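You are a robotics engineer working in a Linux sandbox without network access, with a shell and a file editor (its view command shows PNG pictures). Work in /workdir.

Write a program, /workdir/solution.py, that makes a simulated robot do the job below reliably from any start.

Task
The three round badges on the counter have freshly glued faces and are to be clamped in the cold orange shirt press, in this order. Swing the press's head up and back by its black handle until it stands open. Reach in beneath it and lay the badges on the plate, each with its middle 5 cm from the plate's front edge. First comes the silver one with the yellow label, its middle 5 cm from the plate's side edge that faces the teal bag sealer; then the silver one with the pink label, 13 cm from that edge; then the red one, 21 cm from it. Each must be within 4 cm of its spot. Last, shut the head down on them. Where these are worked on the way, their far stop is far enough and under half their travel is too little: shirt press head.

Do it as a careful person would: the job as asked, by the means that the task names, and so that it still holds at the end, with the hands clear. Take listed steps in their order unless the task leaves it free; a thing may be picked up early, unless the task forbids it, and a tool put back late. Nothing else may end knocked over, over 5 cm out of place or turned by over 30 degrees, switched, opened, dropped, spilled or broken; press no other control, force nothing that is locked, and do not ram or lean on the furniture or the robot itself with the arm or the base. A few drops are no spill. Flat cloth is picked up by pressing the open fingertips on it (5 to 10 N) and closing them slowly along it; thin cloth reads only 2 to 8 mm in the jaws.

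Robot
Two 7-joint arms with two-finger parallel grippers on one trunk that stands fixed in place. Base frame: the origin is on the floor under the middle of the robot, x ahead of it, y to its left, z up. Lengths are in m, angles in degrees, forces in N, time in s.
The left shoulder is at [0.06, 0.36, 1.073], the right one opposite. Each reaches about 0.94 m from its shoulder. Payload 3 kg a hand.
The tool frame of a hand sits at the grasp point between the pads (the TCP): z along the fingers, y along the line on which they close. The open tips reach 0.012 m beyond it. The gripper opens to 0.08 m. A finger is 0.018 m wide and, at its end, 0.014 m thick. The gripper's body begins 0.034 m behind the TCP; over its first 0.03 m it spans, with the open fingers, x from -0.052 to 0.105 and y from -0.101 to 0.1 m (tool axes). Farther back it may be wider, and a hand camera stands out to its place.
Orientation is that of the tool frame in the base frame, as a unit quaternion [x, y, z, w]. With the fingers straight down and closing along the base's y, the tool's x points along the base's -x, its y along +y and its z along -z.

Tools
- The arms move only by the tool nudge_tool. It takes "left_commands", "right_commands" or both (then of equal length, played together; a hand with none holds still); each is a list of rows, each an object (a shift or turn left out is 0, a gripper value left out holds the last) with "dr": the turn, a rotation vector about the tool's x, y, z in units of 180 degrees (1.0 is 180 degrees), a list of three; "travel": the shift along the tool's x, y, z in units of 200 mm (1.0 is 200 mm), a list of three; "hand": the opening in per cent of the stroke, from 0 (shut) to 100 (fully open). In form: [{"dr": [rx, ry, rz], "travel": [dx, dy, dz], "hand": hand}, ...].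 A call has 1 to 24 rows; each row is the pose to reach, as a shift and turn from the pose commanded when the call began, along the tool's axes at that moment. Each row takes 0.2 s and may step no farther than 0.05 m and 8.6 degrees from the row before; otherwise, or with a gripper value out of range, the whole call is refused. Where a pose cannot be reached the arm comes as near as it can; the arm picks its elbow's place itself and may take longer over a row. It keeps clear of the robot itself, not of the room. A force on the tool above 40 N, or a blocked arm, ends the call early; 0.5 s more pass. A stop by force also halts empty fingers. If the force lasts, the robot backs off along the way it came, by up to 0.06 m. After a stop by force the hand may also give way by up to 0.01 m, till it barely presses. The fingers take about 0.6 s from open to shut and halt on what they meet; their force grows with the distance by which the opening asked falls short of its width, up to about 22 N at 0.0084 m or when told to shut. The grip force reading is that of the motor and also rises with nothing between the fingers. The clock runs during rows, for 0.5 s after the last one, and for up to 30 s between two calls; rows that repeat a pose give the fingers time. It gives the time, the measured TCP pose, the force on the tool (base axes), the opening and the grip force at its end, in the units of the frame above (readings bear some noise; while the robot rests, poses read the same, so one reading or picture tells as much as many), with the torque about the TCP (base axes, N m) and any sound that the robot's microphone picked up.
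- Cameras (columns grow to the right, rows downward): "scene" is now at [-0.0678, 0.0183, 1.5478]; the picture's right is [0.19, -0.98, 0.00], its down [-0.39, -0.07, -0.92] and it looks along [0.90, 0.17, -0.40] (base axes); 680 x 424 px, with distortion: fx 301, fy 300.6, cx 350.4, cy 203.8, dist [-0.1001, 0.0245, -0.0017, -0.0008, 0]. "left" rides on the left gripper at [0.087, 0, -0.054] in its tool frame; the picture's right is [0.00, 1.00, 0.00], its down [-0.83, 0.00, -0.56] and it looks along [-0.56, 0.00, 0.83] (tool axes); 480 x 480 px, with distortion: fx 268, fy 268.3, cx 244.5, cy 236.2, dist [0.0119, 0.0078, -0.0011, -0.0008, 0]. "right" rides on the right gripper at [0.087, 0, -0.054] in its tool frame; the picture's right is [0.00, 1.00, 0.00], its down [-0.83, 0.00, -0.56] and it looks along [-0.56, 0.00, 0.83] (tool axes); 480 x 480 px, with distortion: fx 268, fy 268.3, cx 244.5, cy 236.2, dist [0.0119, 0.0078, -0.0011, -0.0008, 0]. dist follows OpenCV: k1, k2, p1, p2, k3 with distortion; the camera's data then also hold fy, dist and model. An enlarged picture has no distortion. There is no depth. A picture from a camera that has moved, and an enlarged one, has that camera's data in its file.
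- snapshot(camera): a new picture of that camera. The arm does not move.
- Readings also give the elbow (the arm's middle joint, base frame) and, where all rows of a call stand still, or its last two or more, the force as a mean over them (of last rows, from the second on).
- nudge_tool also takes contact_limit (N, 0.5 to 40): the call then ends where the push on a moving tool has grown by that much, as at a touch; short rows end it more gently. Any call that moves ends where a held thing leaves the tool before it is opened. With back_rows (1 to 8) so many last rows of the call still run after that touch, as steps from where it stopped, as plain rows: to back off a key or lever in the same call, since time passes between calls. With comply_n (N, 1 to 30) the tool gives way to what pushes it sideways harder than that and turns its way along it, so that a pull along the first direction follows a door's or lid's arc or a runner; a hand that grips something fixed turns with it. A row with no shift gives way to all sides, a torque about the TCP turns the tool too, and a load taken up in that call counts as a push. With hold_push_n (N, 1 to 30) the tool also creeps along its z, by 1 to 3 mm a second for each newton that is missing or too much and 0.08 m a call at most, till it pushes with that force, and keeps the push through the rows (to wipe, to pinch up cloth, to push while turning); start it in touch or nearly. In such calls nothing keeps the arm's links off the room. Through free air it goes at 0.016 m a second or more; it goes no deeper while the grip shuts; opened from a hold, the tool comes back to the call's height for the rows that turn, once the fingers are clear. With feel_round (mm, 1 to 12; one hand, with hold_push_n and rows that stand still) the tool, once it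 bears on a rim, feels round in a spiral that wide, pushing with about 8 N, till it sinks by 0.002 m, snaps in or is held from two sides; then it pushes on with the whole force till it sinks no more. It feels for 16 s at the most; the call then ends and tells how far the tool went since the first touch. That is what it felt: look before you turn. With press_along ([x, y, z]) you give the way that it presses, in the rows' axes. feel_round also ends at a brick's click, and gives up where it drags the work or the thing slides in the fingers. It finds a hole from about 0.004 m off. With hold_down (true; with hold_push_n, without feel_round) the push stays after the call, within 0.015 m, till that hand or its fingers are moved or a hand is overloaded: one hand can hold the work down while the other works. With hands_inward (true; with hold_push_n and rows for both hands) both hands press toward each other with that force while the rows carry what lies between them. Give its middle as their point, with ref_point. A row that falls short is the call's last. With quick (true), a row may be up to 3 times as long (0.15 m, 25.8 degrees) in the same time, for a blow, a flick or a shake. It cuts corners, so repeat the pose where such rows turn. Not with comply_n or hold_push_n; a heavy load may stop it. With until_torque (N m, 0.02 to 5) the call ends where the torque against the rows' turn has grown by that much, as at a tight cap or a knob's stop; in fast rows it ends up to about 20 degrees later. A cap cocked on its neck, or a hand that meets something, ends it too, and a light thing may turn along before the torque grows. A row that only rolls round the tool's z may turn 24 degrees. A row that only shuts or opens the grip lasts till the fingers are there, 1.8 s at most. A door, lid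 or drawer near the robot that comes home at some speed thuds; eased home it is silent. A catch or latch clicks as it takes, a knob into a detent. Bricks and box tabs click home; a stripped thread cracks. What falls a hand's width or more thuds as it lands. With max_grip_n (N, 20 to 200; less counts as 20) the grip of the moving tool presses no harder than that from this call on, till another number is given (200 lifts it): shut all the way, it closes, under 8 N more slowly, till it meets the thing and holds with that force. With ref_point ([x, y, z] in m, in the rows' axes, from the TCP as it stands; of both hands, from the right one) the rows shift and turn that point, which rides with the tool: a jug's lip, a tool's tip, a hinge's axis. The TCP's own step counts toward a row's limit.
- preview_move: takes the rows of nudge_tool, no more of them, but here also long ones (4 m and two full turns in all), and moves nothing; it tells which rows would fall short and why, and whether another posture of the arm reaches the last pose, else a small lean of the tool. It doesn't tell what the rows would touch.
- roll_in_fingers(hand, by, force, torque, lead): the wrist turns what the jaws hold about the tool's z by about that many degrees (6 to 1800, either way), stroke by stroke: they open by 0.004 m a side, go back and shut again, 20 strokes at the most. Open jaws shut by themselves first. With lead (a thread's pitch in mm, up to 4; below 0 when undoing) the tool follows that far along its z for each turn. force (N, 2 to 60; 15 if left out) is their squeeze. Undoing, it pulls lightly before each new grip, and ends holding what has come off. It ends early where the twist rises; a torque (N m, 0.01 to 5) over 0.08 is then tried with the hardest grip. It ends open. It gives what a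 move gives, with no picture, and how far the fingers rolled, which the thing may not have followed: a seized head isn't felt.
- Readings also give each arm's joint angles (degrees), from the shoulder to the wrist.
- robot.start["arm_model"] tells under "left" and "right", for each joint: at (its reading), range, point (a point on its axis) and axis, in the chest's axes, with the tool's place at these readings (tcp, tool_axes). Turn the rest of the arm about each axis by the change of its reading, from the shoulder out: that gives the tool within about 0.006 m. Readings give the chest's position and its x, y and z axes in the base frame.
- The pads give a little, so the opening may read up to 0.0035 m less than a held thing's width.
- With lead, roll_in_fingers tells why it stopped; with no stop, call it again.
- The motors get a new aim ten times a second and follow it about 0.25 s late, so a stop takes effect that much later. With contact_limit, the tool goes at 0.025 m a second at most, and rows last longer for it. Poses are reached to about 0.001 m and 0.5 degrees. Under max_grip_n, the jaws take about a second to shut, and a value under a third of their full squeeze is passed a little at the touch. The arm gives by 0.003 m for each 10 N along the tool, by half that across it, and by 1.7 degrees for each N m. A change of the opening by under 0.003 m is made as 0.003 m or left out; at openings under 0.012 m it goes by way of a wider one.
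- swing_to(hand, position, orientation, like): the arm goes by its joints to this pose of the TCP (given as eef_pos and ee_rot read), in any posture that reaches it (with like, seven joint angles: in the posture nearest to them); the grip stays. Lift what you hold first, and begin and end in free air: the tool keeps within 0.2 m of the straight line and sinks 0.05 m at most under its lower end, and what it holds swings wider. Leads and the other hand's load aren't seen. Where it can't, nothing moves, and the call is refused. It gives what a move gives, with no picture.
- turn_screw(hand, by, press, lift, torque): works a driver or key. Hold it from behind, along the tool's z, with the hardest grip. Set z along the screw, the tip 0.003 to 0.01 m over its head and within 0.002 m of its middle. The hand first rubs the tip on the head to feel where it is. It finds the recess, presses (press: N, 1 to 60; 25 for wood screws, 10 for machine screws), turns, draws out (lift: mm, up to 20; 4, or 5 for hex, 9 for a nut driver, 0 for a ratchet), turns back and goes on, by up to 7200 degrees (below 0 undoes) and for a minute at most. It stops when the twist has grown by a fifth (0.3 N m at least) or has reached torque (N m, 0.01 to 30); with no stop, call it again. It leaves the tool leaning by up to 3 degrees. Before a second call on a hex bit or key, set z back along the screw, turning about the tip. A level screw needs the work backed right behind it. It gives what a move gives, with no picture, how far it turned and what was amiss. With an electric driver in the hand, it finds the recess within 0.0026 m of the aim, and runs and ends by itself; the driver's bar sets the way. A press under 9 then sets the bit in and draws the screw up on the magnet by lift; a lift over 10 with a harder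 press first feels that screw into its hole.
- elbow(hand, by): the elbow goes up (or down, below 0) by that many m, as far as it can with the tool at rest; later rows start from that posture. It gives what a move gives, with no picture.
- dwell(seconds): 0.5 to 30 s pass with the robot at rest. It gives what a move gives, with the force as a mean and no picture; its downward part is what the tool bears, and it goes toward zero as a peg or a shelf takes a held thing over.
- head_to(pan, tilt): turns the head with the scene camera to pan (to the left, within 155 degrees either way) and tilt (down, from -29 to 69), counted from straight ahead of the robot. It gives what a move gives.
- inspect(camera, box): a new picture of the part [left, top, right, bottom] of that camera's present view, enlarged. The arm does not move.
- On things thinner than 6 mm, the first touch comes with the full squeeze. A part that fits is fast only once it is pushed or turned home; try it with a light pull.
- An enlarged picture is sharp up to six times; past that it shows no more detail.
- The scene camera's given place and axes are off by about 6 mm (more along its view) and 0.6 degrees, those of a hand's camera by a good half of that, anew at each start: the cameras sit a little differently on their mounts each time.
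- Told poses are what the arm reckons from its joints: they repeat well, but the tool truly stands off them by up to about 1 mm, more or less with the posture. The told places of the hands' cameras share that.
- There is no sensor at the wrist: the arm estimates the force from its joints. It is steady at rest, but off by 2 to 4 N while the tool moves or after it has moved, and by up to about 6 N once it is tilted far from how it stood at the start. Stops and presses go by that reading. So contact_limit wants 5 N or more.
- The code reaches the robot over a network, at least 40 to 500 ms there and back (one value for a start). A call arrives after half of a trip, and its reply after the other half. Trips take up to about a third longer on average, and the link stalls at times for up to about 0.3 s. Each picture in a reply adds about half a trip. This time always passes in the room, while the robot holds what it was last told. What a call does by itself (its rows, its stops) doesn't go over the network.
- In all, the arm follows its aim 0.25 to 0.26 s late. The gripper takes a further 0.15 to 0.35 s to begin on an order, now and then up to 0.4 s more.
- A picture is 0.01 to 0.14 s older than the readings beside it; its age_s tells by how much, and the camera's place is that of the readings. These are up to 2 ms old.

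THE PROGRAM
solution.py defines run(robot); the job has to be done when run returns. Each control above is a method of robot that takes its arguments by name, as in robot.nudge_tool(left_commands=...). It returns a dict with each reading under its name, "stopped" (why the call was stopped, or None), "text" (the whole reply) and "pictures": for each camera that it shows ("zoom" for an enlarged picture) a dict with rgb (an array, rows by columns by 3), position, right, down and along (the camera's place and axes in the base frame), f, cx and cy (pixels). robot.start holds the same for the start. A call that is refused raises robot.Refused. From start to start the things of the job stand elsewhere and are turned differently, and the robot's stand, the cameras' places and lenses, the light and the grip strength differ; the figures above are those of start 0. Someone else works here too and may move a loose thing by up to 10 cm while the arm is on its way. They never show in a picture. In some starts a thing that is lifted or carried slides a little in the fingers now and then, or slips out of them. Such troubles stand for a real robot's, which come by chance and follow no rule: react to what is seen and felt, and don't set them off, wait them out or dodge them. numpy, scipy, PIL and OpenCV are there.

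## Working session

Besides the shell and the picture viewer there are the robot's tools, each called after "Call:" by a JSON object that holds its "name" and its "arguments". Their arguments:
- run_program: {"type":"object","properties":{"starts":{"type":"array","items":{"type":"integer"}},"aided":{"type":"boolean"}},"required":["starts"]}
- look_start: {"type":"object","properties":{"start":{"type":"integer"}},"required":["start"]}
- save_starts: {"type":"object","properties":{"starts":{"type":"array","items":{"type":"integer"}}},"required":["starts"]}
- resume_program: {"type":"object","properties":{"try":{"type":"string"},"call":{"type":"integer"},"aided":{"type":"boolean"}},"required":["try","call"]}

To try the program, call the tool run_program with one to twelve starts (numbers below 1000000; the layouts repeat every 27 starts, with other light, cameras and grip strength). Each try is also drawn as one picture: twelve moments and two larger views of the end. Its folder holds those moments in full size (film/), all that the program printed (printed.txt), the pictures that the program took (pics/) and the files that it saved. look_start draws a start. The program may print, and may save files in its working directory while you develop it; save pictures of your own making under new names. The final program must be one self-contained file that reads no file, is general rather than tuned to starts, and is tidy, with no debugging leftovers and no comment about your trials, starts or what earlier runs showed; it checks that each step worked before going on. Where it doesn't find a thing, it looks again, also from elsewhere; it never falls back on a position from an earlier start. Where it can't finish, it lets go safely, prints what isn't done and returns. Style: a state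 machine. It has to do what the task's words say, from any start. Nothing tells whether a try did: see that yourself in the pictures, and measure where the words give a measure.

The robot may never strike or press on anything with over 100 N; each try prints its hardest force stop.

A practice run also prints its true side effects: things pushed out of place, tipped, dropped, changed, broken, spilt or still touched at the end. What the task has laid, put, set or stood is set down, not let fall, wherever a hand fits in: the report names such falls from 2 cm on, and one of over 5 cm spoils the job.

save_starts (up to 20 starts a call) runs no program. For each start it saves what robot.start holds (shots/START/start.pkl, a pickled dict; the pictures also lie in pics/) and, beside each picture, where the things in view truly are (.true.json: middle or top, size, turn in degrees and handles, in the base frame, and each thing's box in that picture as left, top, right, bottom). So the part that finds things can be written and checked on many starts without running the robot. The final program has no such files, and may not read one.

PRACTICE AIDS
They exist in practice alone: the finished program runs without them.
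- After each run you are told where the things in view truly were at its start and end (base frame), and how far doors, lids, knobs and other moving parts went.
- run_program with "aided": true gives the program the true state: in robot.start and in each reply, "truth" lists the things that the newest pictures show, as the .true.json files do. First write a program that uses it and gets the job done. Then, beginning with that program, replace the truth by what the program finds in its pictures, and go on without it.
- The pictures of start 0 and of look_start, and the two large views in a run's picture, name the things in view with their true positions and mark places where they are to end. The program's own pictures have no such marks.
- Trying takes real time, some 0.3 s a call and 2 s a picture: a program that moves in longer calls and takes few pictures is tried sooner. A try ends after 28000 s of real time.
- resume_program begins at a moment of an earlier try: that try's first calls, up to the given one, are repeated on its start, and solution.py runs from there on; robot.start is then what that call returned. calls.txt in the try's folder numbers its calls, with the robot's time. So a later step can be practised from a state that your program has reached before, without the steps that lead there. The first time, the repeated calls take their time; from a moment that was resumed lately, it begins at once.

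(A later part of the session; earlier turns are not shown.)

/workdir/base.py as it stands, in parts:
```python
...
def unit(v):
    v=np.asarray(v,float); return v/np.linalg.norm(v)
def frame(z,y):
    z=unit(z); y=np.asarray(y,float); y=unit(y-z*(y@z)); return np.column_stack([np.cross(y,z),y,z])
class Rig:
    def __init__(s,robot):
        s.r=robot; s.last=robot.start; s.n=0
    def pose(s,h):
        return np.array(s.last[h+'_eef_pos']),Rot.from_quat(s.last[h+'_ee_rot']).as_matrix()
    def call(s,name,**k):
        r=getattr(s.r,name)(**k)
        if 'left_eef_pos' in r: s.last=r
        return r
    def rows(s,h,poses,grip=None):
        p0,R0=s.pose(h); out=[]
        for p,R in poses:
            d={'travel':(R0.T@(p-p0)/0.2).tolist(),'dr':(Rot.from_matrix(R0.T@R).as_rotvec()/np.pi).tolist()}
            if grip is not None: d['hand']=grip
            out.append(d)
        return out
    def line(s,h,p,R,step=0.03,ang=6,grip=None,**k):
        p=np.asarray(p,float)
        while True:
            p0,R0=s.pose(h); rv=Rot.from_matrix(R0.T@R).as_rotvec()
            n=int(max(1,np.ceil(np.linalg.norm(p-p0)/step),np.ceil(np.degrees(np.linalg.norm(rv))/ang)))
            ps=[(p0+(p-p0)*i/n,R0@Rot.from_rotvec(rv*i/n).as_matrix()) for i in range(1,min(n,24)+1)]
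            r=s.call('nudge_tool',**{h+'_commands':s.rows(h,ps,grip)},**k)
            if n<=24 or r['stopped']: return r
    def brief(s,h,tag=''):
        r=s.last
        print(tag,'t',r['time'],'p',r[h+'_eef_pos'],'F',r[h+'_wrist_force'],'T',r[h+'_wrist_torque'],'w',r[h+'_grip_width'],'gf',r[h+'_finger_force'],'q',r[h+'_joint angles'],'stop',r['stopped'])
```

View /workdir/v/a.png

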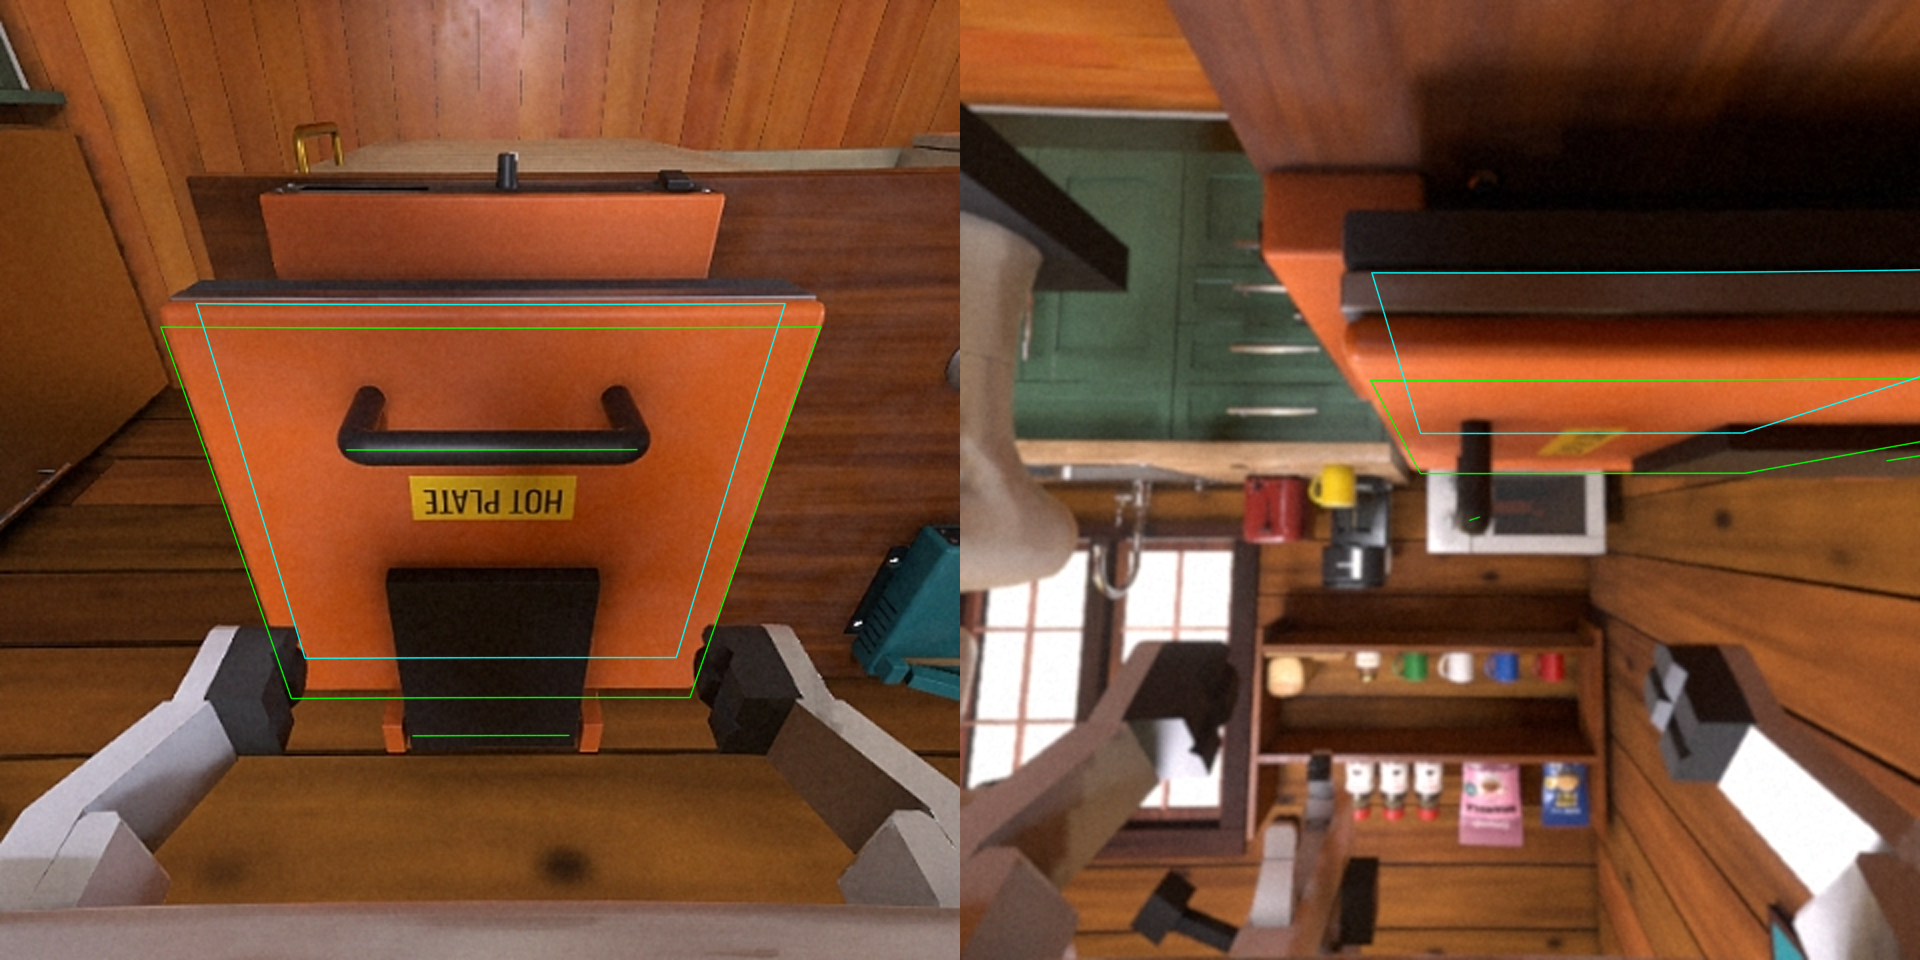

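```bash
cd /workdir; cat base.py > solution.py; cat >> solution.py <<'E'
s=np.sin;c=np.cos;rad=np.radians
def ang(r):
    return [t['now'] for t in r['truth'] if t['name']=='shirt press head'] if isinstance(r['truth'],list) else r['truth']
def run(robot):
    g=Rig(robot)
    h='right'
    T=robot.start['truth']; print(type(T))
    hd=[t for t in T if t['name']=='shirt press head'][0]
    piv=np.array(hd['pivot']); v=unit(hd['axis']); up=np.array([0,0,1.]); u=np.cross(v,up)
    def P(th,a=-0.375,n=0.053):
        th=rad(th); return piv+u*(a*c(th)+n*s(th))+up*(-a*s(th)+n*c(th))
    def R(t):
        return frame(u*s(rad(t))-up*c(rad(t)),-u)
    tt=lambda th: 35-15*th/44
    g.line(h,P(0)+up*0.2-u*0.05,R(10),grip=60)
    g.line(h,P(0)-R(tt(0))[:,2]*0.06,R(tt(0)));g.brief(h)
    g.call('snapshot',camera='right')
    g.line(h,P(0),R(tt(0)),step=0.015);g.brief(h)
    g.line(h,P(0),R(tt(0)),grip=0);g.brief(h,'shut')
    g.call('snapshot',camera='scene')
    th0=0
    for th in [1,2,4,8,14,20,26,32,38,44]:
        ths=np.linspace(th0,th,int(np.ceil((th-th0)/1.5))+1)[1:]
        g.call('nudge_tool',right_commands=g.rows(h,[(P(x),R(tt(x))) for x in ths]))
        r=g.call('snapshot',camera='right')
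        g.brief(h,f'th {th} {ang(r)} err {np.round(g.pose(h)[0]-P(th),4)}')
        th0=th
        if th in (20,44):
            p,Rr=g.pose(h)
            g.line(h,p,Rr,grip=100); g.call('dwell',seconds=2)
            r=g.call('snapshot',camera='scene');g.brief(h,f'released {ang(r)}')
            if th==20: g.line(h,p,Rr,grip=0)
    g.line(h,p-Rr[:,2]*0.06,Rr);g.call('dwell',seconds=2)
    r=g.call('snapshot',camera='scene');g.brief(h,f'away {ang(r)}')
E
```

```text
(no output)
```

Call:
{"name": "run_program", "arguments": {"starts": [0], "aided": true}}

```text
start 0: the program crashed; ended at 12 s after 15 calls; force stops 2, the hardest at 48 N; side effects: heat press head is still touched; picture: runs/004_start0/film.png
truly, at the start (base frame, m): shirt press head middle [0.762, -0.185, 0.979], turned to -0.0 degrees (shut 0.0, open 55.0); badge blank middle [0.573, 0.442, 0.883], turned -178.0 degrees; shirt press platen top [0.748, -0.185, 0.955], turned -90.0 degrees; badge blank middle [0.641, 0.226, 0.883], turned -105.0 degrees; pin badge middle [0.62, 0.532, 0.883], turned -84.0 degrees
truly, at the end (base frame, m): shirt press head middle [0.762, -0.185, 0.98], turned to 0.2 degrees (shut 0.0, open 55.0); badge blank middle [0.573, 0.442, 0.883], turned -178.0 degrees; shirt press platen top [0.748, -0.185, 0.955], turned -90.0 degrees; badge blank middle [0.641, 0.226, 0.883], turned -105.0 degrees; pin badge middle [0.62, 0.532, 0.883], turned -84.0 degrees; shirt press heat knob middle [0.497, -0.175, 0.898], turned to 0.0 degrees (shut 0.0, open 120.0); shirt press power switch middle [0.503, -0.065, 0.906], turned to -7.0 degrees (shut -7.0, open 7.0)
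truly, parts that move: shirt press head turns from 0 (shut) to 55 (open) degrees: -0 at the start, -0 to 0.2 on the way, 0.2 at the end; shirt press heat knob turns from 0 (shut) to 120 (open) degrees: 0 at the start, 0 to 0 on the way, 0 at the end; shirt press power switch turns from -7 (shut) to 7 (open) degrees: -7 at the start, -7 to -7 on the way, -7 at the end
<class 'list'>
 t 5.5 p [0.5837, -0.1849, 1.1025] F [1.5, 1.1, 1.9] T [-0.03, 0.26, -0.11] w 0.0481 gf 0.1 q [35.9, -12.7, -17.4, 138.4, -36.4, 23.9, -42.2] stop None
 t 7.1 p [0.6174, -0.1853, 1.053] F [1.2, 2.2, 1.0] T [-0.24, 0.14, -0.1] w 0.0481 gf 0.0 q [34.5, -2.5, -18.8, 135.6, -36.5, 15.8, -42.1] stop None
shut t 8.5 p [0.6179, -0.1848, 1.0522] F [0.6, 0.3, 0.1] T [0.02, 0.19, -0.12] w 0.0199 gf 21.9 q [34.5, -2.3, -18.6, 135.2, -37.7, 16.4, -40.5] stop None
th 1 [-0.0] err [-0.0011  0.0002 -0.0073] t 9.3 p [0.6179, -0.1848, 1.0522] F [-2.1, 1.8, -13.2] T [0.1, 0.22, -0.33] w 0.0199 gf 21.8 q [34.5, -2.3, -18.6, 135.3, -36.5, 16.6, -41.7] stop None
th 2 [0.1] err [-0.0047 -0.0003 -0.0093] t 10.1 p [0.6154, -0.1853, 1.0568] F [-17.1, 3.2, -31.4] T [0.32, 0.26, -0.55] w 0.0199 gf 21.9 q [35.0, -3.1, -18.5, 135.1, -33.3, 18.5, -44.7] stop None
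th 4 [0.2] err [-0.0074 -0.0005 -0.0211] t 11.1 p [0.6152, -0.1855, 1.0579] F [-3.8, 0.6, 0.0] T [0.17, -0.04, -0.08] w 0.0199 gf 22.1 q [34.7, -3.2, -18.2, 135.2, -32.7, 18.5, -45.1] stop stopped in row 2 (right hand): the force on the tool passed its limit at 47 N (the readings are from after the stop); the commanded pose is now the measured one
th 8 [0.2] err [-0.0139 -0.0003 -0.0456] t 12.1 p [0.6151, -0.1853, 1.0591] F [-3.4, 1.3, -5.1] T [0.03, -0.18, -0.09] w 0.0199 gf 22.0 q [34.8, -3.3, -17.7, 134.3, -29.5, 21.3, -47.7] stop stopped in row 2 (right hand): the force on the tool passed its limit at 48 N (the readings are from after the stop); the commanded pose is now the measured one
Traceback (most recent call last):
  File "solution.py", line 57, in run
    g.call('nudge_tool',right_commands=g.rows(h,[(P(x),R(tt(x))) for x in ths]))
    ~~~~~~^^^^^^^^^^^^^^^^^^^^^^^^^^^^^^^^^^^^^^^^^^^^^^^^^^^^^^^^^^^^^^^^^^^^^^
  File "solution.py", line 13, in call
    r=getattr(s.r,name)(**k)
Refused: row 1 steps farther than a row can; nothing moved
```

```bash
cd /workdir; python3 - <<'E'
s=open('base.py').read()
s=s.replace("""s.r=robot; s.last=robot.start; s.n=0
    def pose(s,h):""","""s.r=robot; s.last=robot.start; s.cmd={h:s.pose(h) for h in ('left','right')}
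    def go(s,h,poses,grip=None,**k):
        r=s.call('nudge_tool',**{h+'_commands':s.rows(h,poses,grip)},**k)
        s.cmd[h]=s.pose(h) if r['stopped'] or 'comply_n' in k or 'hold_push_n' in k else poses[-1]
        return r
    def pose(s,h):""")
s=s.replace("p0,R0=s.pose(h); out","p0,R0=s.cmd[h]; out").replace("p0,R0=s.pose(h); rv","p0,R0=s.cmd[h]; rv")
s=s.replace("r=s.call('nudge_tool',**{h+'_commands':s.rows(h,ps,grip)},**k)\n            if n","r=s.go(h,ps,grip,**k)\n            if n")
s+='''
s=np.sin;c=np.cos;rad=np.radians;up=np.array([0,0,1.])
np.set_printoptions(precision=4,suppress=True)
def ang(r):
    return ([t['now'] for t in r['truth'] if t['name']=='shirt press head']+[None])[0]
'''
open('base.py','w').write(s)
E
cat base.py > solution.py; cat >> solution.py <<'E'
def run(robot):
    g=Rig(robot)
    h='right'
    hd=[t for t in robot.start['truth'] if t['name']=='shirt press head'][0]
    piv=np.array(hd['pivot']); v=unit(hd['axis']); u=np.cross(v,up)
    def P(th,a=-0.375,n=0.053):
        th=rad(th); return piv+u*(a*c(th)+n*s(th))+up*(-a*s(th)+n*c(th))
    def R(t):
        return frame(u*s(rad(t))-up*c(rad(t)),-u)
    t=45
    g.line(h,P(0)+up*0.2-u*0.05,R(10),grip=60)
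    g.line(h,P(0)-R(t)[:,2]*0.06,R(t));g.brief(h)
    g.line(h,P(0),R(t),step=0.015);g.brief(h)
    g.line(h,P(0),R(t),grip=0);g.brief(h,'shut')
    g.call('snapshot',camera='scene')
    for th in np.arange(0.3,4.5,0.3):
        g.line(h,P(th),R(t)); g.call('dwell',seconds=0.5)
        r=g.call('snapshot',camera='right')
        F=np.array(g.last[h+'_wrist_force']); tan=unit(P(th+.01)-P(th))
        print(f'th {th:.1f} {ang(r)} err {g.pose(h)[0]-P(th)} F {F} tan {F@tan:.1f}',g.last[h+'_wrist_torque'],g.last[h+'_grip_width'],g.last['stopped'])
        if np.linalg.norm(g.cmd[h][0]-P(th))>1e-6: print('STOP');break
    g.call('snapshot',camera='scene')
    g.line(h,*g.pose(h),grip=100)
E
```

```text
(no output)
```

Call:
{"name": "run_program", "arguments": {"starts": [0,1,2], "aided": true}}

```text
start 0: the program ran to its end; ended at 31 s after 40 calls; force stops 1, the hardest at 41 N; side effects: none; picture: runs/005_start0/film.png
truly, at the start (base frame, m): shirt press head middle [0.762, -0.185, 0.979], turned to -0.0 degrees (shut 0.0, open 55.0); badge blank middle [0.573, 0.442, 0.883], turned -178.0 degrees; shirt press platen top [0.748, -0.185, 0.955], turned -90.0 degrees; badge blank middle [0.641, 0.226, 0.883], turned -105.0 degrees; pin badge middle [0.62, 0.532, 0.883], turned -84.0 degrees
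truly, at the end (base frame, m): shirt press head middle [0.762, -0.185, 0.98], turned to 0.3 degrees (shut 0.0, open 55.0); badge blank middle [0.573, 0.442, 0.883], turned -178.0 degrees; shirt press platen top [0.748, -0.185, 0.955], turned -90.0 degrees; badge blank middle [0.641, 0.226, 0.883], turned -105.0 degrees; pin badge middle [0.62, 0.532, 0.883], turned -84.0 degrees; shirt press heat knob middle [0.497, -0.175, 0.898], turned to 0.0 degrees (shut 0.0, open 120.0); shirt press power switch middle [0.503, -0.065, 0.906], turned to -7.0 degrees (shut -7.0, open 7.0)
truly, parts that move: shirt press head turns from 0 (shut) to 55 (open) degrees: -0 at the start, -0 to 0.3 on the way, 0.3 at the end; shirt press heat knob turns from 0 (shut) to 120 (open) degrees: 0 at the start, 0 to 0 on the way, 0 at the end; shirt press power switch turns from -7 (shut) to 7 (open) degrees: -7 at the start, -7 to -7 on the way, -7 at the end
 t 5.5 p [0.5756, -0.1848, 1.0958] F [1.9, 0.9, 1.6] T [-0.03, 0.29, -0.17] w 0.0481 gf 0.1 q [25.4, -13.0, -9.9, 141.7, -61.9, 14.5, -19.0] stop None
 t 6.8 p [0.6175, -0.1849, 1.0531] F [0.3, 1.2, 1.4] T [-0.12, 0.12, -0.13] w 0.0481 gf 0.0 q [22.5, -1.6, -9.9, 134.5, -71.7, 9.6, -9.6] stop None
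shut t 8.5 p [0.6173, -0.1848, 1.053] F [-1.0, 1.1, 0.3] T [-0.06, 0.13, -0.37] w 0.0199 gf 22.4 q [22.3, -1.6, -10.0, 134.4, -73.4, 9.1, -8.0] stop None
th 0.3 -0.0 err [-0.001   0.0002 -0.002 ] F [-4.3  0.8 -3.9] tan -4.5 [0.05, -0.17, -0.34] 0.0199 None
th 0.6 -0.0 err [-0.0013  0.0002 -0.0039] F [-4.5  1.  -7.8] tan -8.4 [0.09, -0.15, -0.33] 0.0199 None
th 0.9 -0.0 err [-0.0017  0.0002 -0.0059] F [ -3.8   1.5 -11.5] tan -12.0 [0.11, -0.15, -0.31] 0.0199 None
th 1.2 0.0 err [-0.002   0.0002 -0.0077] F [ -7.1   1.  -15.5] tan -16.4 [0.12, -0.16, -0.34] 0.0199 None
th 1.5 0.0 err [-0.0023  0.0002 -0.0097] F [ -7.4   1.6 -19.2] tan -20.2 [0.13, -0.12, -0.37] 0.0199 None
th 1.8 0.0 err [-0.0026  0.0002 -0.0116] F [ -7.3   2.  -22.8] tan -23.7 [0.07, -0.05, -0.35] 0.0199 None
th 2.1 0.0 err [-0.003   0.0002 -0.0134] F [-10.2   1.4 -24.5] tan -25.9 [0.09, -0.06, -0.34] 0.0199 None
th 2.4 0.0 err [-0.0033  0.0002 -0.0153] F [-10.5   1.9 -28.5] tan -29.9 [0.08, -0.07, -0.36] 0.0199 None
th 2.7 0.1 err [-0.0038  0.0001 -0.0166] F [-13.7   2.8 -32.7] tan -34.7 [0.13, -0.06, -0.32] 0.0199 None
th 3.0 0.2 err [-0.0044  0.     -0.0178] F [-12.9   3.1 -35. ] tan -36.8 [0.12, 0.0, -0.4] 0.0199 None
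th 3.3 0.3 err [-0.0049  0.     -0.0187] F [ 0.6  1.8 -1. ] tan -0.9 [0.03, -0.09, -0.31] 0.0199 None
STOP

start 1: the program ran to its end; ended at 28 s after 31 calls; force stops 1, the hardest at 40 N; side effects: none; picture: runs/005_start1/film.png
truly, at the start (base frame, m): shirt press head middle [0.762, -0.185, 0.979], turned to -0.0 degrees (shut 0.0, open 55.0); badge blank middle [0.736, 0.493, 0.883], turned 82.0 degrees; shirt press platen top [0.748, -0.185, 0.955], turned -90.0 degrees; badge blank middle [0.646, 0.263, 0.883], turned 85.0 degrees; pin badge middle [0.616, 0.558, 0.883], turned -14.0 degrees
truly, at the end (base frame, m): shirt press head middle [0.762, -0.185, 0.979], turned to 0.0 degrees (shut 0.0, open 55.0); badge blank middle [0.736, 0.493, 0.883], turned 82.0 degrees; shirt press platen top [0.748, -0.185, 0.955], turned -90.0 degrees; badge blank middle [0.646, 0.263, 0.883], turned 85.0 degrees; pin badge middle [0.616, 0.558, 0.883], turned -14.0 degrees; shirt press heat knob middle [0.497, -0.175, 0.898], turned to 0.0 degrees (shut 0.0, open 120.0); shirt press power switch middle [0.503, -0.065, 0.906], turned to -7.0 degrees (shut -7.0, open 7.0)
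truly, parts that move: shirt press head turns from 0 (shut) to 55 (open) degrees: -0 at the start, -0 to 0.1 on the way, 0 at the end; shirt press heat knob turns from 0 (shut) to 120 (open) degrees: 0 at the start, 0 to 0 on the way, 0 at the end; shirt press power switch turns from -7 (shut) to 7 (open) degrees: -7 at the start, -7 to -7 on the way, -7 at the end
 t 5.8 p [0.5751, -0.1848, 1.095] F [1.2, 0.5, -0.4] T [-0.05, 0.07, 0.02] w 0.048 gf 0.0 q [15.1, -13.0, 0.0, 142.5, -58.1, 12.5, -21.4] stop None
 t 7.2 p [0.6173, -0.1846, 1.0527] F [0.2, 0.4, -0.9] T [0.0, 0.01, 0.0] w 0.048 gf 0.1 q [11.2, -1.5, 1.2, 134.5, -72.1, 9.1, -8.9] stop None
shut t 8.5 p [0.6177, -0.1848, 1.053] F [3.8, -0.9, 0.5] T [0.04, 0.31, 0.14] w 0.0198 gf 40.0 q [11.2, -1.5, 1.2, 134.5, -71.9, 9.1, -9.1] stop None
th 0.3 -0.0 err [-0.0007  0.0002 -0.002 ] F [ -3.5  -0.6 -10.1] tan -10.5 [0.19, -0.38, -0.01] 0.0198 None
th 0.6 -0.0 err [-0.001   0.0001 -0.0038] F [ -2.9  -0.6 -12.7] tan -13.0 [0.16, 0.2, 0.17] 0.0198 None
th 0.9 0.0 err [-0.0014  0.0001 -0.0058] F [ -6.1  -0.9 -17.3] tan -18.0 [0.16, 0.16, 0.22] 0.0198 None
th 1.2 0.0 err [-0.0017  0.0001 -0.0076] F [ -7.2   0.  -22.6] tan -23.5 [0.14, -0.4, 0.0] 0.0198 None
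th 1.5 0.0 err [-0.0021  0.0003 -0.0094] F [ -7.1   0.5 -26.1] tan -26.9 [0.15, -0.37, -0.02] 0.0198 None
th 1.8 0.0 err [-0.0024  0.0003 -0.0113] F [-11.4   0.3 -29.9] tan -31.4 [0.27, -0.37, -0.06] 0.0198 None
th 2.1 0.0 err [-0.0029  0.0003 -0.013 ] F [ -9.8   0.3 -33. ] tan -34.2 [0.27, 0.04, 0.19] 0.0198 None
th 2.4 0.0 err [-0.0033  0.0002 -0.0149] F [-1.5 -0.9 -3.8] tan -4.0 [0.09, 0.25, 0.14] 0.0198 None
STOP

start 2: the program ran to its end; ended at 26 s after 31 calls; force stops 1, the hardest at 40 N; side effects: none; picture: runs/005_start2/film.png
truly, at the start (base frame, m): shirt press head middle [0.762, -0.285, 0.979], turned to -0.0 degrees (shut 0.0, open 55.0); badge blank middle [0.695, 0.002, 0.883], turned 55.0 degrees; shirt press platen top [0.748, -0.285, 0.955], turned -90.0 degrees; badge blank middle [0.696, 0.16, 0.883], turned 73.0 degrees; pin badge middle [0.575, 0.276, 0.883], turned 40.0 degrees
truly, at the end (base frame, m): shirt press head middle [0.762, -0.285, 0.979], turned to 0.1 degrees (shut 0.0, open 55.0); badge blank middle [0.695, 0.002, 0.883], turned 55.0 degrees; badge blank middle [0.696, 0.16, 0.883], turned 73.0 degrees; pin badge middle [0.575, 0.276, 0.883], turned 40.0 degrees; shirt press heat knob middle [0.497, -0.275, 0.898], turned to 0.0 degrees (shut 0.0, open 120.0); shirt press power switch middle [0.503, -0.165, 0.906], turned to -7.0 degrees (shut -7.0, open 7.0)
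truly, parts that move: shirt press head turns from 0 (shut) to 55 (open) degrees: -0 at the start, -0 to 0.1 on the way, 0.1 at the end; shirt press heat knob turns from 0 (shut) to 120 (open) degrees: 0 at the start, 0 to 0 on the way, 0 at the end; shirt press power switch turns from -7 (shut) to 7 (open) degrees: -7 at the start, -7 to -7 on the way, -7 at the end
 t 5.7 p [0.5757, -0.2842, 1.095] F [0.6, 2.1, 0.3] T [-0.18, -0.16, -0.05] w 0.048 gf 0.1 q [-4.7, -17.2, 8.4, 151.0, -32.3, 1.3, -53.4] stop None
 t 7.0 p [0.6184, -0.285, 1.0537] F [0.8, 0.9, 0.2] T [0.01, -0.07, -0.04] w 0.048 gf 0.0 q [-38.0, -5.2, 37.0, 140.7, -61.2, -3.3, -27.3] stop None
shut t 8.7 p [0.6171, -0.2847, 1.0519] F [-2.3, 1.7, -0.2] T [0.09, -0.1, -0.22] w 0.0199 gf 19.8 q [-38.4, -5.1, 37.3, 140.8, -62.0, -3.3, -26.5] stop None
th 0.3 -0.0 err [-0.0012  0.0003 -0.0031] F [-0.6  2.3 -7.1] tan -7.1 [-0.07, 0.05, -0.16] 0.0199 None
th 0.6 0.0 err [-0.0015  0.0003 -0.005 ] F [ -3.7   3.3 -13. ] tan -13.4 [0.11, 0.06, -0.18] 0.0199 None
th 0.9 0.0 err [-0.0018  0.0003 -0.0069] F [ -3.    4.5 -18.4] tan -18.6 [0.11, 0.03, -0.15] 0.0199 None
th 1.2 0.0 err [-0.0025  0.0002 -0.0084] F [ -3.6   4.8 -23.1] tan -23.4 [0.09, -0.02, -0.18] 0.0199 None
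th 1.5 0.0 err [-0.0029  0.     -0.0101] F [ -6.2   5.1 -25.6] tan -26.3 [0.1, -0.01, -0.15] 0.0199 None
th 1.8 0.1 err [-0.0038 -0.0001 -0.0112] F [ -7.5   5.2 -28.3] tan -29.2 [0.09, -0.05, -0.2] 0.0199 None
th 2.1 0.1 err [-0.0044 -0.0002 -0.0127] F [-12.    4.7 -36.2] tan -37.7 [0.01, -0.03, -0.21] 0.0199 None
th 2.4 0.1 err [-0.0049 -0.0003 -0.0145] F [ 0.2  2.3 -3.3] tan -3.2 [-0.02, 0.18, -0.26] 0.0199 None
STOP
```

```bash
cd /workdir; python3 -c "
import cv2
i=cv2.imread('runs/005_start0/film.png');print(i.shape)
i=cv2.imread('runs/005_start0/film/05_15s.png') if 0 else None
"; ls runs/005_start0/film; ls runs/005_start0/pics | tail -4
```

```text
(1000, 1280, 3)
00_0s.png
01_5s.png
02_5s.png
03_9s.png
04_14s.png
05_14s.png
06_20s.png
07_20s.png
08_25s.png
09_30s.png
10_30s.png
11_31s.png
042_right.json
042_right.png
043_scene.json
043_scene.png
```

View /workdir/runs/005_start0/film.png

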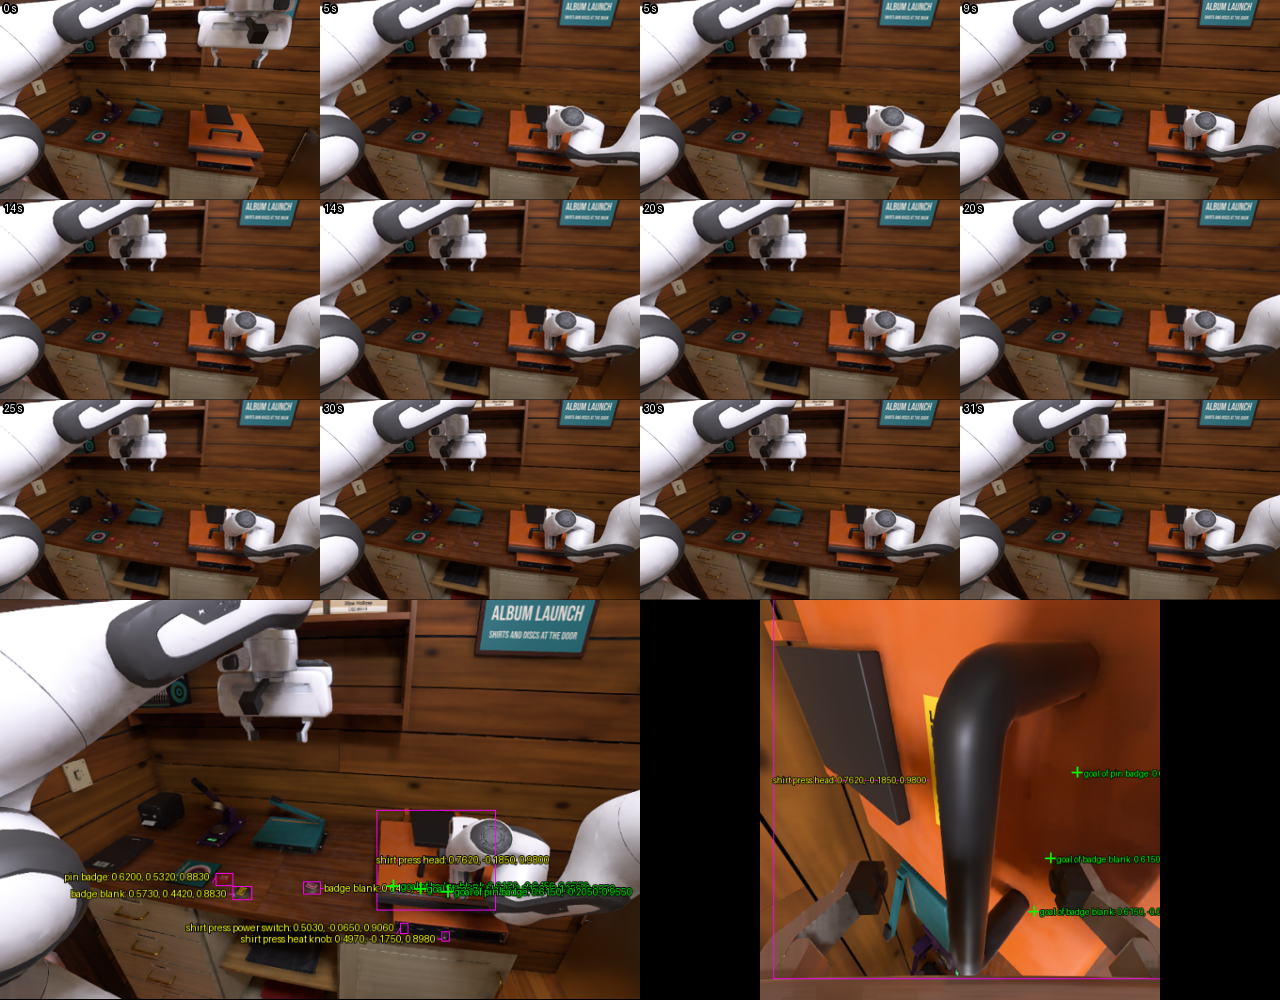

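```bash
cd /workdir; cat base.py > solution.py; cat >> solution.py <<'E'
def run(robot):
    g=Rig(robot)
    h='right'
    hd=[t for t in robot.start['truth'] if t['name']=='shirt press head'][0]
    piv=np.array(hd['pivot']); v=unit(hd['axis']); u=np.cross(v,up)
    def P(th,a=-0.375,n=0.053):
        th=rad(th); return piv+u*(a*c(th)+n*s(th))+up*(-a*s(th)+n*c(th))
    def R(t):
        return frame(u*s(rad(t))-up*c(rad(t)),-u)
    t=30
    g.line(h,P(0)+up*0.2-u*0.05,R(10),grip=60)
    g.line(h,P(0)-R(t)[:,2]*0.06,R(t));g.brief(h)
    g.line(h,P(0)+R(t)[:,2]*0.002,R(t),step=0.015);g.brief(h)
    g.line(h,*g.cmd[h],grip=0);g.brief(h,'shut')
    def rep(tag):
        r0=g.last
        r=g.call('snapshot',camera='right')
        F=np.array(r0[h+'_wrist_force']); a=ang(r); tan=unit(P(a+.01)-P(a))
        print(f'{tag} ang {a} slip {R(t).T@(g.pose(h)[0]-P(a))} F {F} tan {F@tan:.1f}',r0[h+'_wrist_torque'],r0[h+'_grip_width'],r0[h+'_finger_force'],r0['stopped'],[l for l in r0['text'].split('\n') if 'sound' in l or 'hear' in l])
        return a,tan
    a,tan=rep('s')
    for d in [0.012,0.016,0.02,0.024,0.028,0.028,0.028,0.02,0.02,0.02]:
        p=g.pose(h)[0]+tan*d
        g.go(h,[(p,R(t))]*2)
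        a,tan=rep(f'd {d}')
        if a>20: break
    g.line(h,*g.pose(h),grip=100)
    g.call('dwell',seconds=2); rep('end')
E
```

```text
(no output)
```

Call:
{"name": "run_program", "arguments": {"starts": [0,1], "aided": true}}

```text
start 0: the program ran to its end; ended at 22 s after 28 calls; force stops 0; side effects: none; picture: runs/006_start0/film.png
truly, at the start (base frame, m): shirt press head middle [0.762, -0.185, 0.979], turned to -0.0 degrees (shut 0.0, open 55.0); badge blank middle [0.573, 0.442, 0.883], turned -178.0 degrees; shirt press platen top [0.748, -0.185, 0.955], turned -90.0 degrees; badge blank middle [0.641, 0.226, 0.883], turned -105.0 degrees; pin badge middle [0.62, 0.532, 0.883], turned -84.0 degrees
truly, at the end (base frame, m): shirt press head middle [0.762, -0.185, 0.979], turned to 0.1 degrees (shut 0.0, open 55.0); badge blank middle [0.573, 0.442, 0.883], turned -178.0 degrees; shirt press platen top [0.748, -0.185, 0.955], turned -90.0 degrees; badge blank middle [0.641, 0.226, 0.883], turned -105.0 degrees; pin badge middle [0.62, 0.532, 0.883], turned -84.0 degrees; shirt press heat knob middle [0.497, -0.175, 0.898], turned to 0.0 degrees (shut 0.0, open 120.0); shirt press power switch middle [0.503, -0.065, 0.906], turned to -7.0 degrees (shut -7.0, open 7.0)
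truly, parts that move: shirt press head turns from 0 (shut) to 55 (open) degrees: -0 at the start, -0 to 0.1 on the way, 0.1 at the end; shirt press heat knob turns from 0 (shut) to 120 (open) degrees: 0 at the start, 0 to 0 on the way, 0 at the end; shirt press power switch turns from -7 (shut) to 7 (open) degrees: -7 at the start, -7 to -7 on the way, -7 at the end
 t 5.3 p [0.5878, -0.1853, 1.1048] F [0.1, 2.7, 1.1] T [-0.34, 0.08, -0.13] w 0.0481 gf 0.1 q [39.5, -11.7, -20.1, 135.4, -27.6, 29.6, -50.1] stop None
 t 6.8 p [0.6184, -0.1853, 1.051] F [0.2, 1.1, 1.6] T [-0.14, 0.08, -0.03] w 0.0481 gf 0.0 q [38.7, -1.9, -21.6, 133.7, -25.5, 21.1, -51.4] stop None
shut t 8.5 p [0.6186, -0.1853, 1.0511] F [1.1, 1.4, 1.8] T [-0.2, 0.02, -0.16] w 0.0199 gf 21.8 q [38.7, -1.9, -21.7, 133.7, -25.5, 21.1, -51.3] stop None
s ang -0.0 slip [0.0003 0.0004 0.0019] F [1.1 1.4 1.8] tan 1.9 [-0.2, 0.02, -0.16] 0.0199 21.8 None []
d 0.012 ang 0.0 slip [0.0006 0.0005 0.0012] F [ -2.1   3.5 -19.5] tan -19.6 [-0.13, 0.09, -0.1] 0.0199 21.8 None []
d 0.016 ang 0.0 slip [ 0.0007  0.0004 -0.0016] F [ -8.6   2.8 -23. ] tan -24.0 [-0.1, 0.09, -0.27] 0.0199 21.6 None []
d 0.02 ang 0.0 slip [ 0.0011  0.     -0.0066] F [-14.8   2.4 -24.6] tan -26.4 [-0.15, 0.12, -0.19] 0.0199 21.8 None []
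d 0.024 ang 0.1 slip [ 0.0001 -0.0051 -0.0236] F [-1.9  3.4  1.5] tan 1.2 [-0.44, -0.2, -0.33] 0.0009 0.0 None []
d 0.028 ang 0.1 slip [ 0.0009 -0.0152 -0.0288] F [1.8 0.2 2.2] tan 2.4 [-0.1, 0.31, -0.08] 0.0 14.4 stopped in row 1 (right hand): the held thing left the tool; the commanded pose is now the measured one []
d 0.028 ang 0.1 slip [ 0.0004 -0.032  -0.0508] F [2.2 1.1 1.4] tan 1.7 [-0.18, 0.22, -0.08] 0.0 15.1 None []
d 0.028 ang 0.1 slip [ 0.     -0.0497 -0.0732] F [1.4 2.7 0.4] tan 0.6 [-0.22, 0.18, -0.25] 0.0 14.1 None []
d 0.02 ang 0.1 slip [-0.0003 -0.0619 -0.0888] F [2.7 3.1 0. ] tan 0.4 [-0.17, 0.08, -0.32] 0.0 14.5 None []
d 0.02 ang 0.1 slip [-0.0005 -0.0741 -0.1041] F [1.  1.8 0.9] tan 1.0 [-0.11, 0.08, -0.14] 0.0 14.0 None []
d 0.02 ang 0.1 slip [-0.0009 -0.0863 -0.1199] F [1.1 1.7 2.8] tan 2.9 [-0.05, 0.24, -0.07] 0.0 15.0 None []
end ang 0.1 slip [-0.0008 -0.0863 -0.1199] F [1.1 1.6 2.8] tan 2.9 [-0.07, 0.24, -0.06] 0.08 0.0 None []

start 1: the program ran to its end; ended at 25 s after 28 calls; force stops 4, the hardest at 43 N; side effects: none; picture: runs/006_start1/film.png
truly, at the start (base frame, m): shirt press head middle [0.762, -0.185, 0.979], turned to -0.0 degrees (shut 0.0, open 55.0); badge blank middle [0.736, 0.493, 0.883], turned 82.0 degrees; shirt press platen top [0.748, -0.185, 0.955], turned -90.0 degrees; badge blank middle [0.646, 0.263, 0.883], turned 85.0 degrees; pin badge middle [0.616, 0.558, 0.883], turned -14.0 degrees
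truly, at the end (base frame, m): shirt press head middle [0.761, -0.185, 0.986], turned to 1.6 degrees (shut 0.0, open 55.0); badge blank middle [0.736, 0.493, 0.883], turned 82.0 degrees; shirt press platen top [0.748, -0.185, 0.955], turned -90.0 degrees; badge blank middle [0.646, 0.263, 0.883], turned 85.0 degrees; pin badge middle [0.616, 0.558, 0.883], turned -14.0 degrees; shirt press heat knob middle [0.497, -0.175, 0.898], turned to 0.0 degrees (shut 0.0, open 120.0); shirt press power switch middle [0.503, -0.065, 0.906], turned to -7.0 degrees (shut -7.0, open 7.0)
truly, parts that move: shirt press head turns from 0 (shut) to 55 (open) degrees: -0 at the start, -0 to 1.6 on the way, 1.6 at the end; shirt press heat knob turns from 0 (shut) to 120 (open) degrees: 0 at the start, 0 to 0 on the way, 0 at the end; shirt press power switch turns from -7 (shut) to 7 (open) degrees: -7 at the start, -7 to -7 on the way, -7 at the end
 t 5.6 p [0.5877, -0.1851, 1.1046] F [1.2, 0.3, -0.1] T [-0.04, 0.05, 0.0] w 0.048 gf 0.0 q [29.9, -11.3, -10.7, 135.7, -23.9, 28.8, -52.9] stop None
 t 7.2 p [0.6188, -0.1848, 1.0505] F [0.0, 0.3, -0.9] T [0.01, -0.04, -0.02] w 0.048 gf 0.1 q [28.6, -1.7, -11.5, 133.7, -24.9, 20.9, -51.8] stop None
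shut t 8.5 p [0.6191, -0.1848, 1.0508] F [1.7, -0.3, -0.1] T [-0.08, -0.12, -0.22] w 0.0198 gf 40.0 q [28.6, -1.7, -11.5, 133.7, -24.9, 20.8, -51.8] stop None
s ang -0.0 slip [-0.0002  0.0001  0.0025] F [ 1.7 -0.3 -0.1] tan 0.1 [-0.08, -0.12, -0.22] 0.0198 40.0 None []
d 0.012 ang 0.0 slip [-0.0002  0.0002  0.0023] F [ -2.6   0.7 -20.7] tan -20.9 [0.33, 0.01, 0.05] 0.0198 40.3 None []
d 0.016 ang 0.0 slip [-0.0002  0.0002  0.0023] F [ -4.7   1.8 -28.6] tan -29.0 [0.36, -0.38, -0.08] 0.0198 39.9 None []
d 0.02 ang 0.0 slip [-0.0002  0.0001  0.0022] F [ -3.9   2.2 -34.7] tan -34.9 [0.34, -0.18, -0.05] 0.0198 40.2 None []
d 0.024 ang 0.1 slip [-0.0004  0.0003  0.0024] F [ 2.4 -0.4 -0.8] tan -0.5 [0.02, -0.28, -0.11] 0.0198 39.6 stopped in row 2 (right hand): the force on the tool passed its limit at 40 N (the readings are from after the stop); the commanded pose is now the measured one []
d 0.028 ang 0.8 slip [-0.0003  0.0002  0.0019] F [ 1.  -1.5 -2.2] tan -2.0 [0.05, 0.29, 0.13] 0.0198 39.9 stopped in row 2 (right hand): the force on the tool passed its limit at 42 N (the readings are from after the stop); the commanded pose is now the measured one []
d 0.028 ang 1.2 slip [-0.0001  0.0003  0.0019] F [ 2.6 -0.4  1.5] tan 1.9 [-0.13, 0.0, -0.14] 0.0198 39.8 stopped in row 2 (right hand): the force on the tool passed its limit at 43 N (the readings are from after the stop); the commanded pose is now the measured one []
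d 0.028 ang 1.6 slip [0.     0.     0.0012] F [ 5.2  0.8 -1.9] tan -1.0 [-0.19, 0.04, -0.22] 0.0198 40.6 stopped in row 2 (right hand): the force on the tool passed its limit at 42 N (the readings are from after the stop); the commanded pose is now the measured one []
d 0.02 ang 1.6 slip [0.     0.     0.0012] F [ -4.8   3.3 -35.4] tan -35.7 [0.07, -0.02, -0.44] 0.0198 39.9 None []
d 0.02 ang 1.6 slip [ 0.     -0.      0.0011] F [ -4.7   3.3 -35.2] tan -35.5 [0.04, 0.03, -0.42] 0.0198 39.7 None []
d 0.02 ang 1.6 slip [ 0.0001 -0.0001  0.001 ] F [ -4.5   3.6 -35.5] tan -35.8 [-0.02, 0.02, -0.39] 0.0198 40.4 None []
end ang 1.6 slip [0.     0.0001 0.0008] F [ 1.8 -0.2 -1.2] tan -0.9 [0.01, 0.13, -0.01] 0.0801 0.1 None []
```

```bash
cd /workdir; cat base.py > solution.py; cat >> solution.py <<'E'
def run(robot):
    g=Rig(robot)
    h='right'
    hd=[t for t in robot.start['truth'] if t['name']=='shirt press head'][0]
    piv=np.array(hd['pivot']); v=unit(hd['axis']); u=np.cross(v,up)
    def P(th,a=-0.375,n=0.053):
        th=rad(th); return piv+u*(a*c(th)+n*s(th))+up*(-a*s(th)+n*c(th))
    def R(t):
        return frame(u*s(rad(t))-up*c(rad(t)),-u)
    t=30
    g.line(h,P(0)+up*0.2-u*0.05,R(10),grip=60)
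    g.line(h,P(0)-R(t)[:,2]*0.06,R(t))
    for d in [0.008,0.013,0.017,0.021]:
        g.line(h,*g.cmd[h],grip=60)
        g.line(h,P(0)+R(t)[:,2]*d,R(t),step=0.015)
        g.line(h,*g.cmd[h],grip=0);g.brief(h,f'shut {d}')
    D=0.021
    def rep(tag):
        r0=g.last
        r=g.call('snapshot',camera='right')
        F=np.array(r0[h+'_wrist_force']); a=ang(r); tan=unit(P(a+.01)-P(a))
        print(f'{tag} ang {a} slip {g.pose(h)[1].T@(g.pose(h)[0]-P(a))} F {F} tan {F@tan:.1f}',r0[h+'_grip_width'],(r0['stopped'] or '')[:100].replace('the force on the tool passed its limit',''),[l for l in r0['text'].split('\n') if 'sound' in l or 'hear' in l])
        return a,tan
    a,tan=rep('s')
    tt=lambda th: 30-th*0.5
    def pose(th): return P(th)+R(tt(th))[:,2]*D,R(tt(th))
    for i in range(14):
        g.go(h,[pose(x) for x in a+np.arange(1,7)*1.5])
        a,tan=rep(f'up')
        if a>28 or g.last[h+'_grip_width']<0.002 and i>0 and a<0.5: break
    for i in range(8):
        g.go(h,[pose(x) for x in a-np.arange(1,7)*1.5 if x>-3])
        a,tan=rep(f'down')
        if a<3: break
    g.line(h,*g.pose(h),grip=100)
    g.call('dwell',seconds=2); rep('end')
E
```

```text
(no output)
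```

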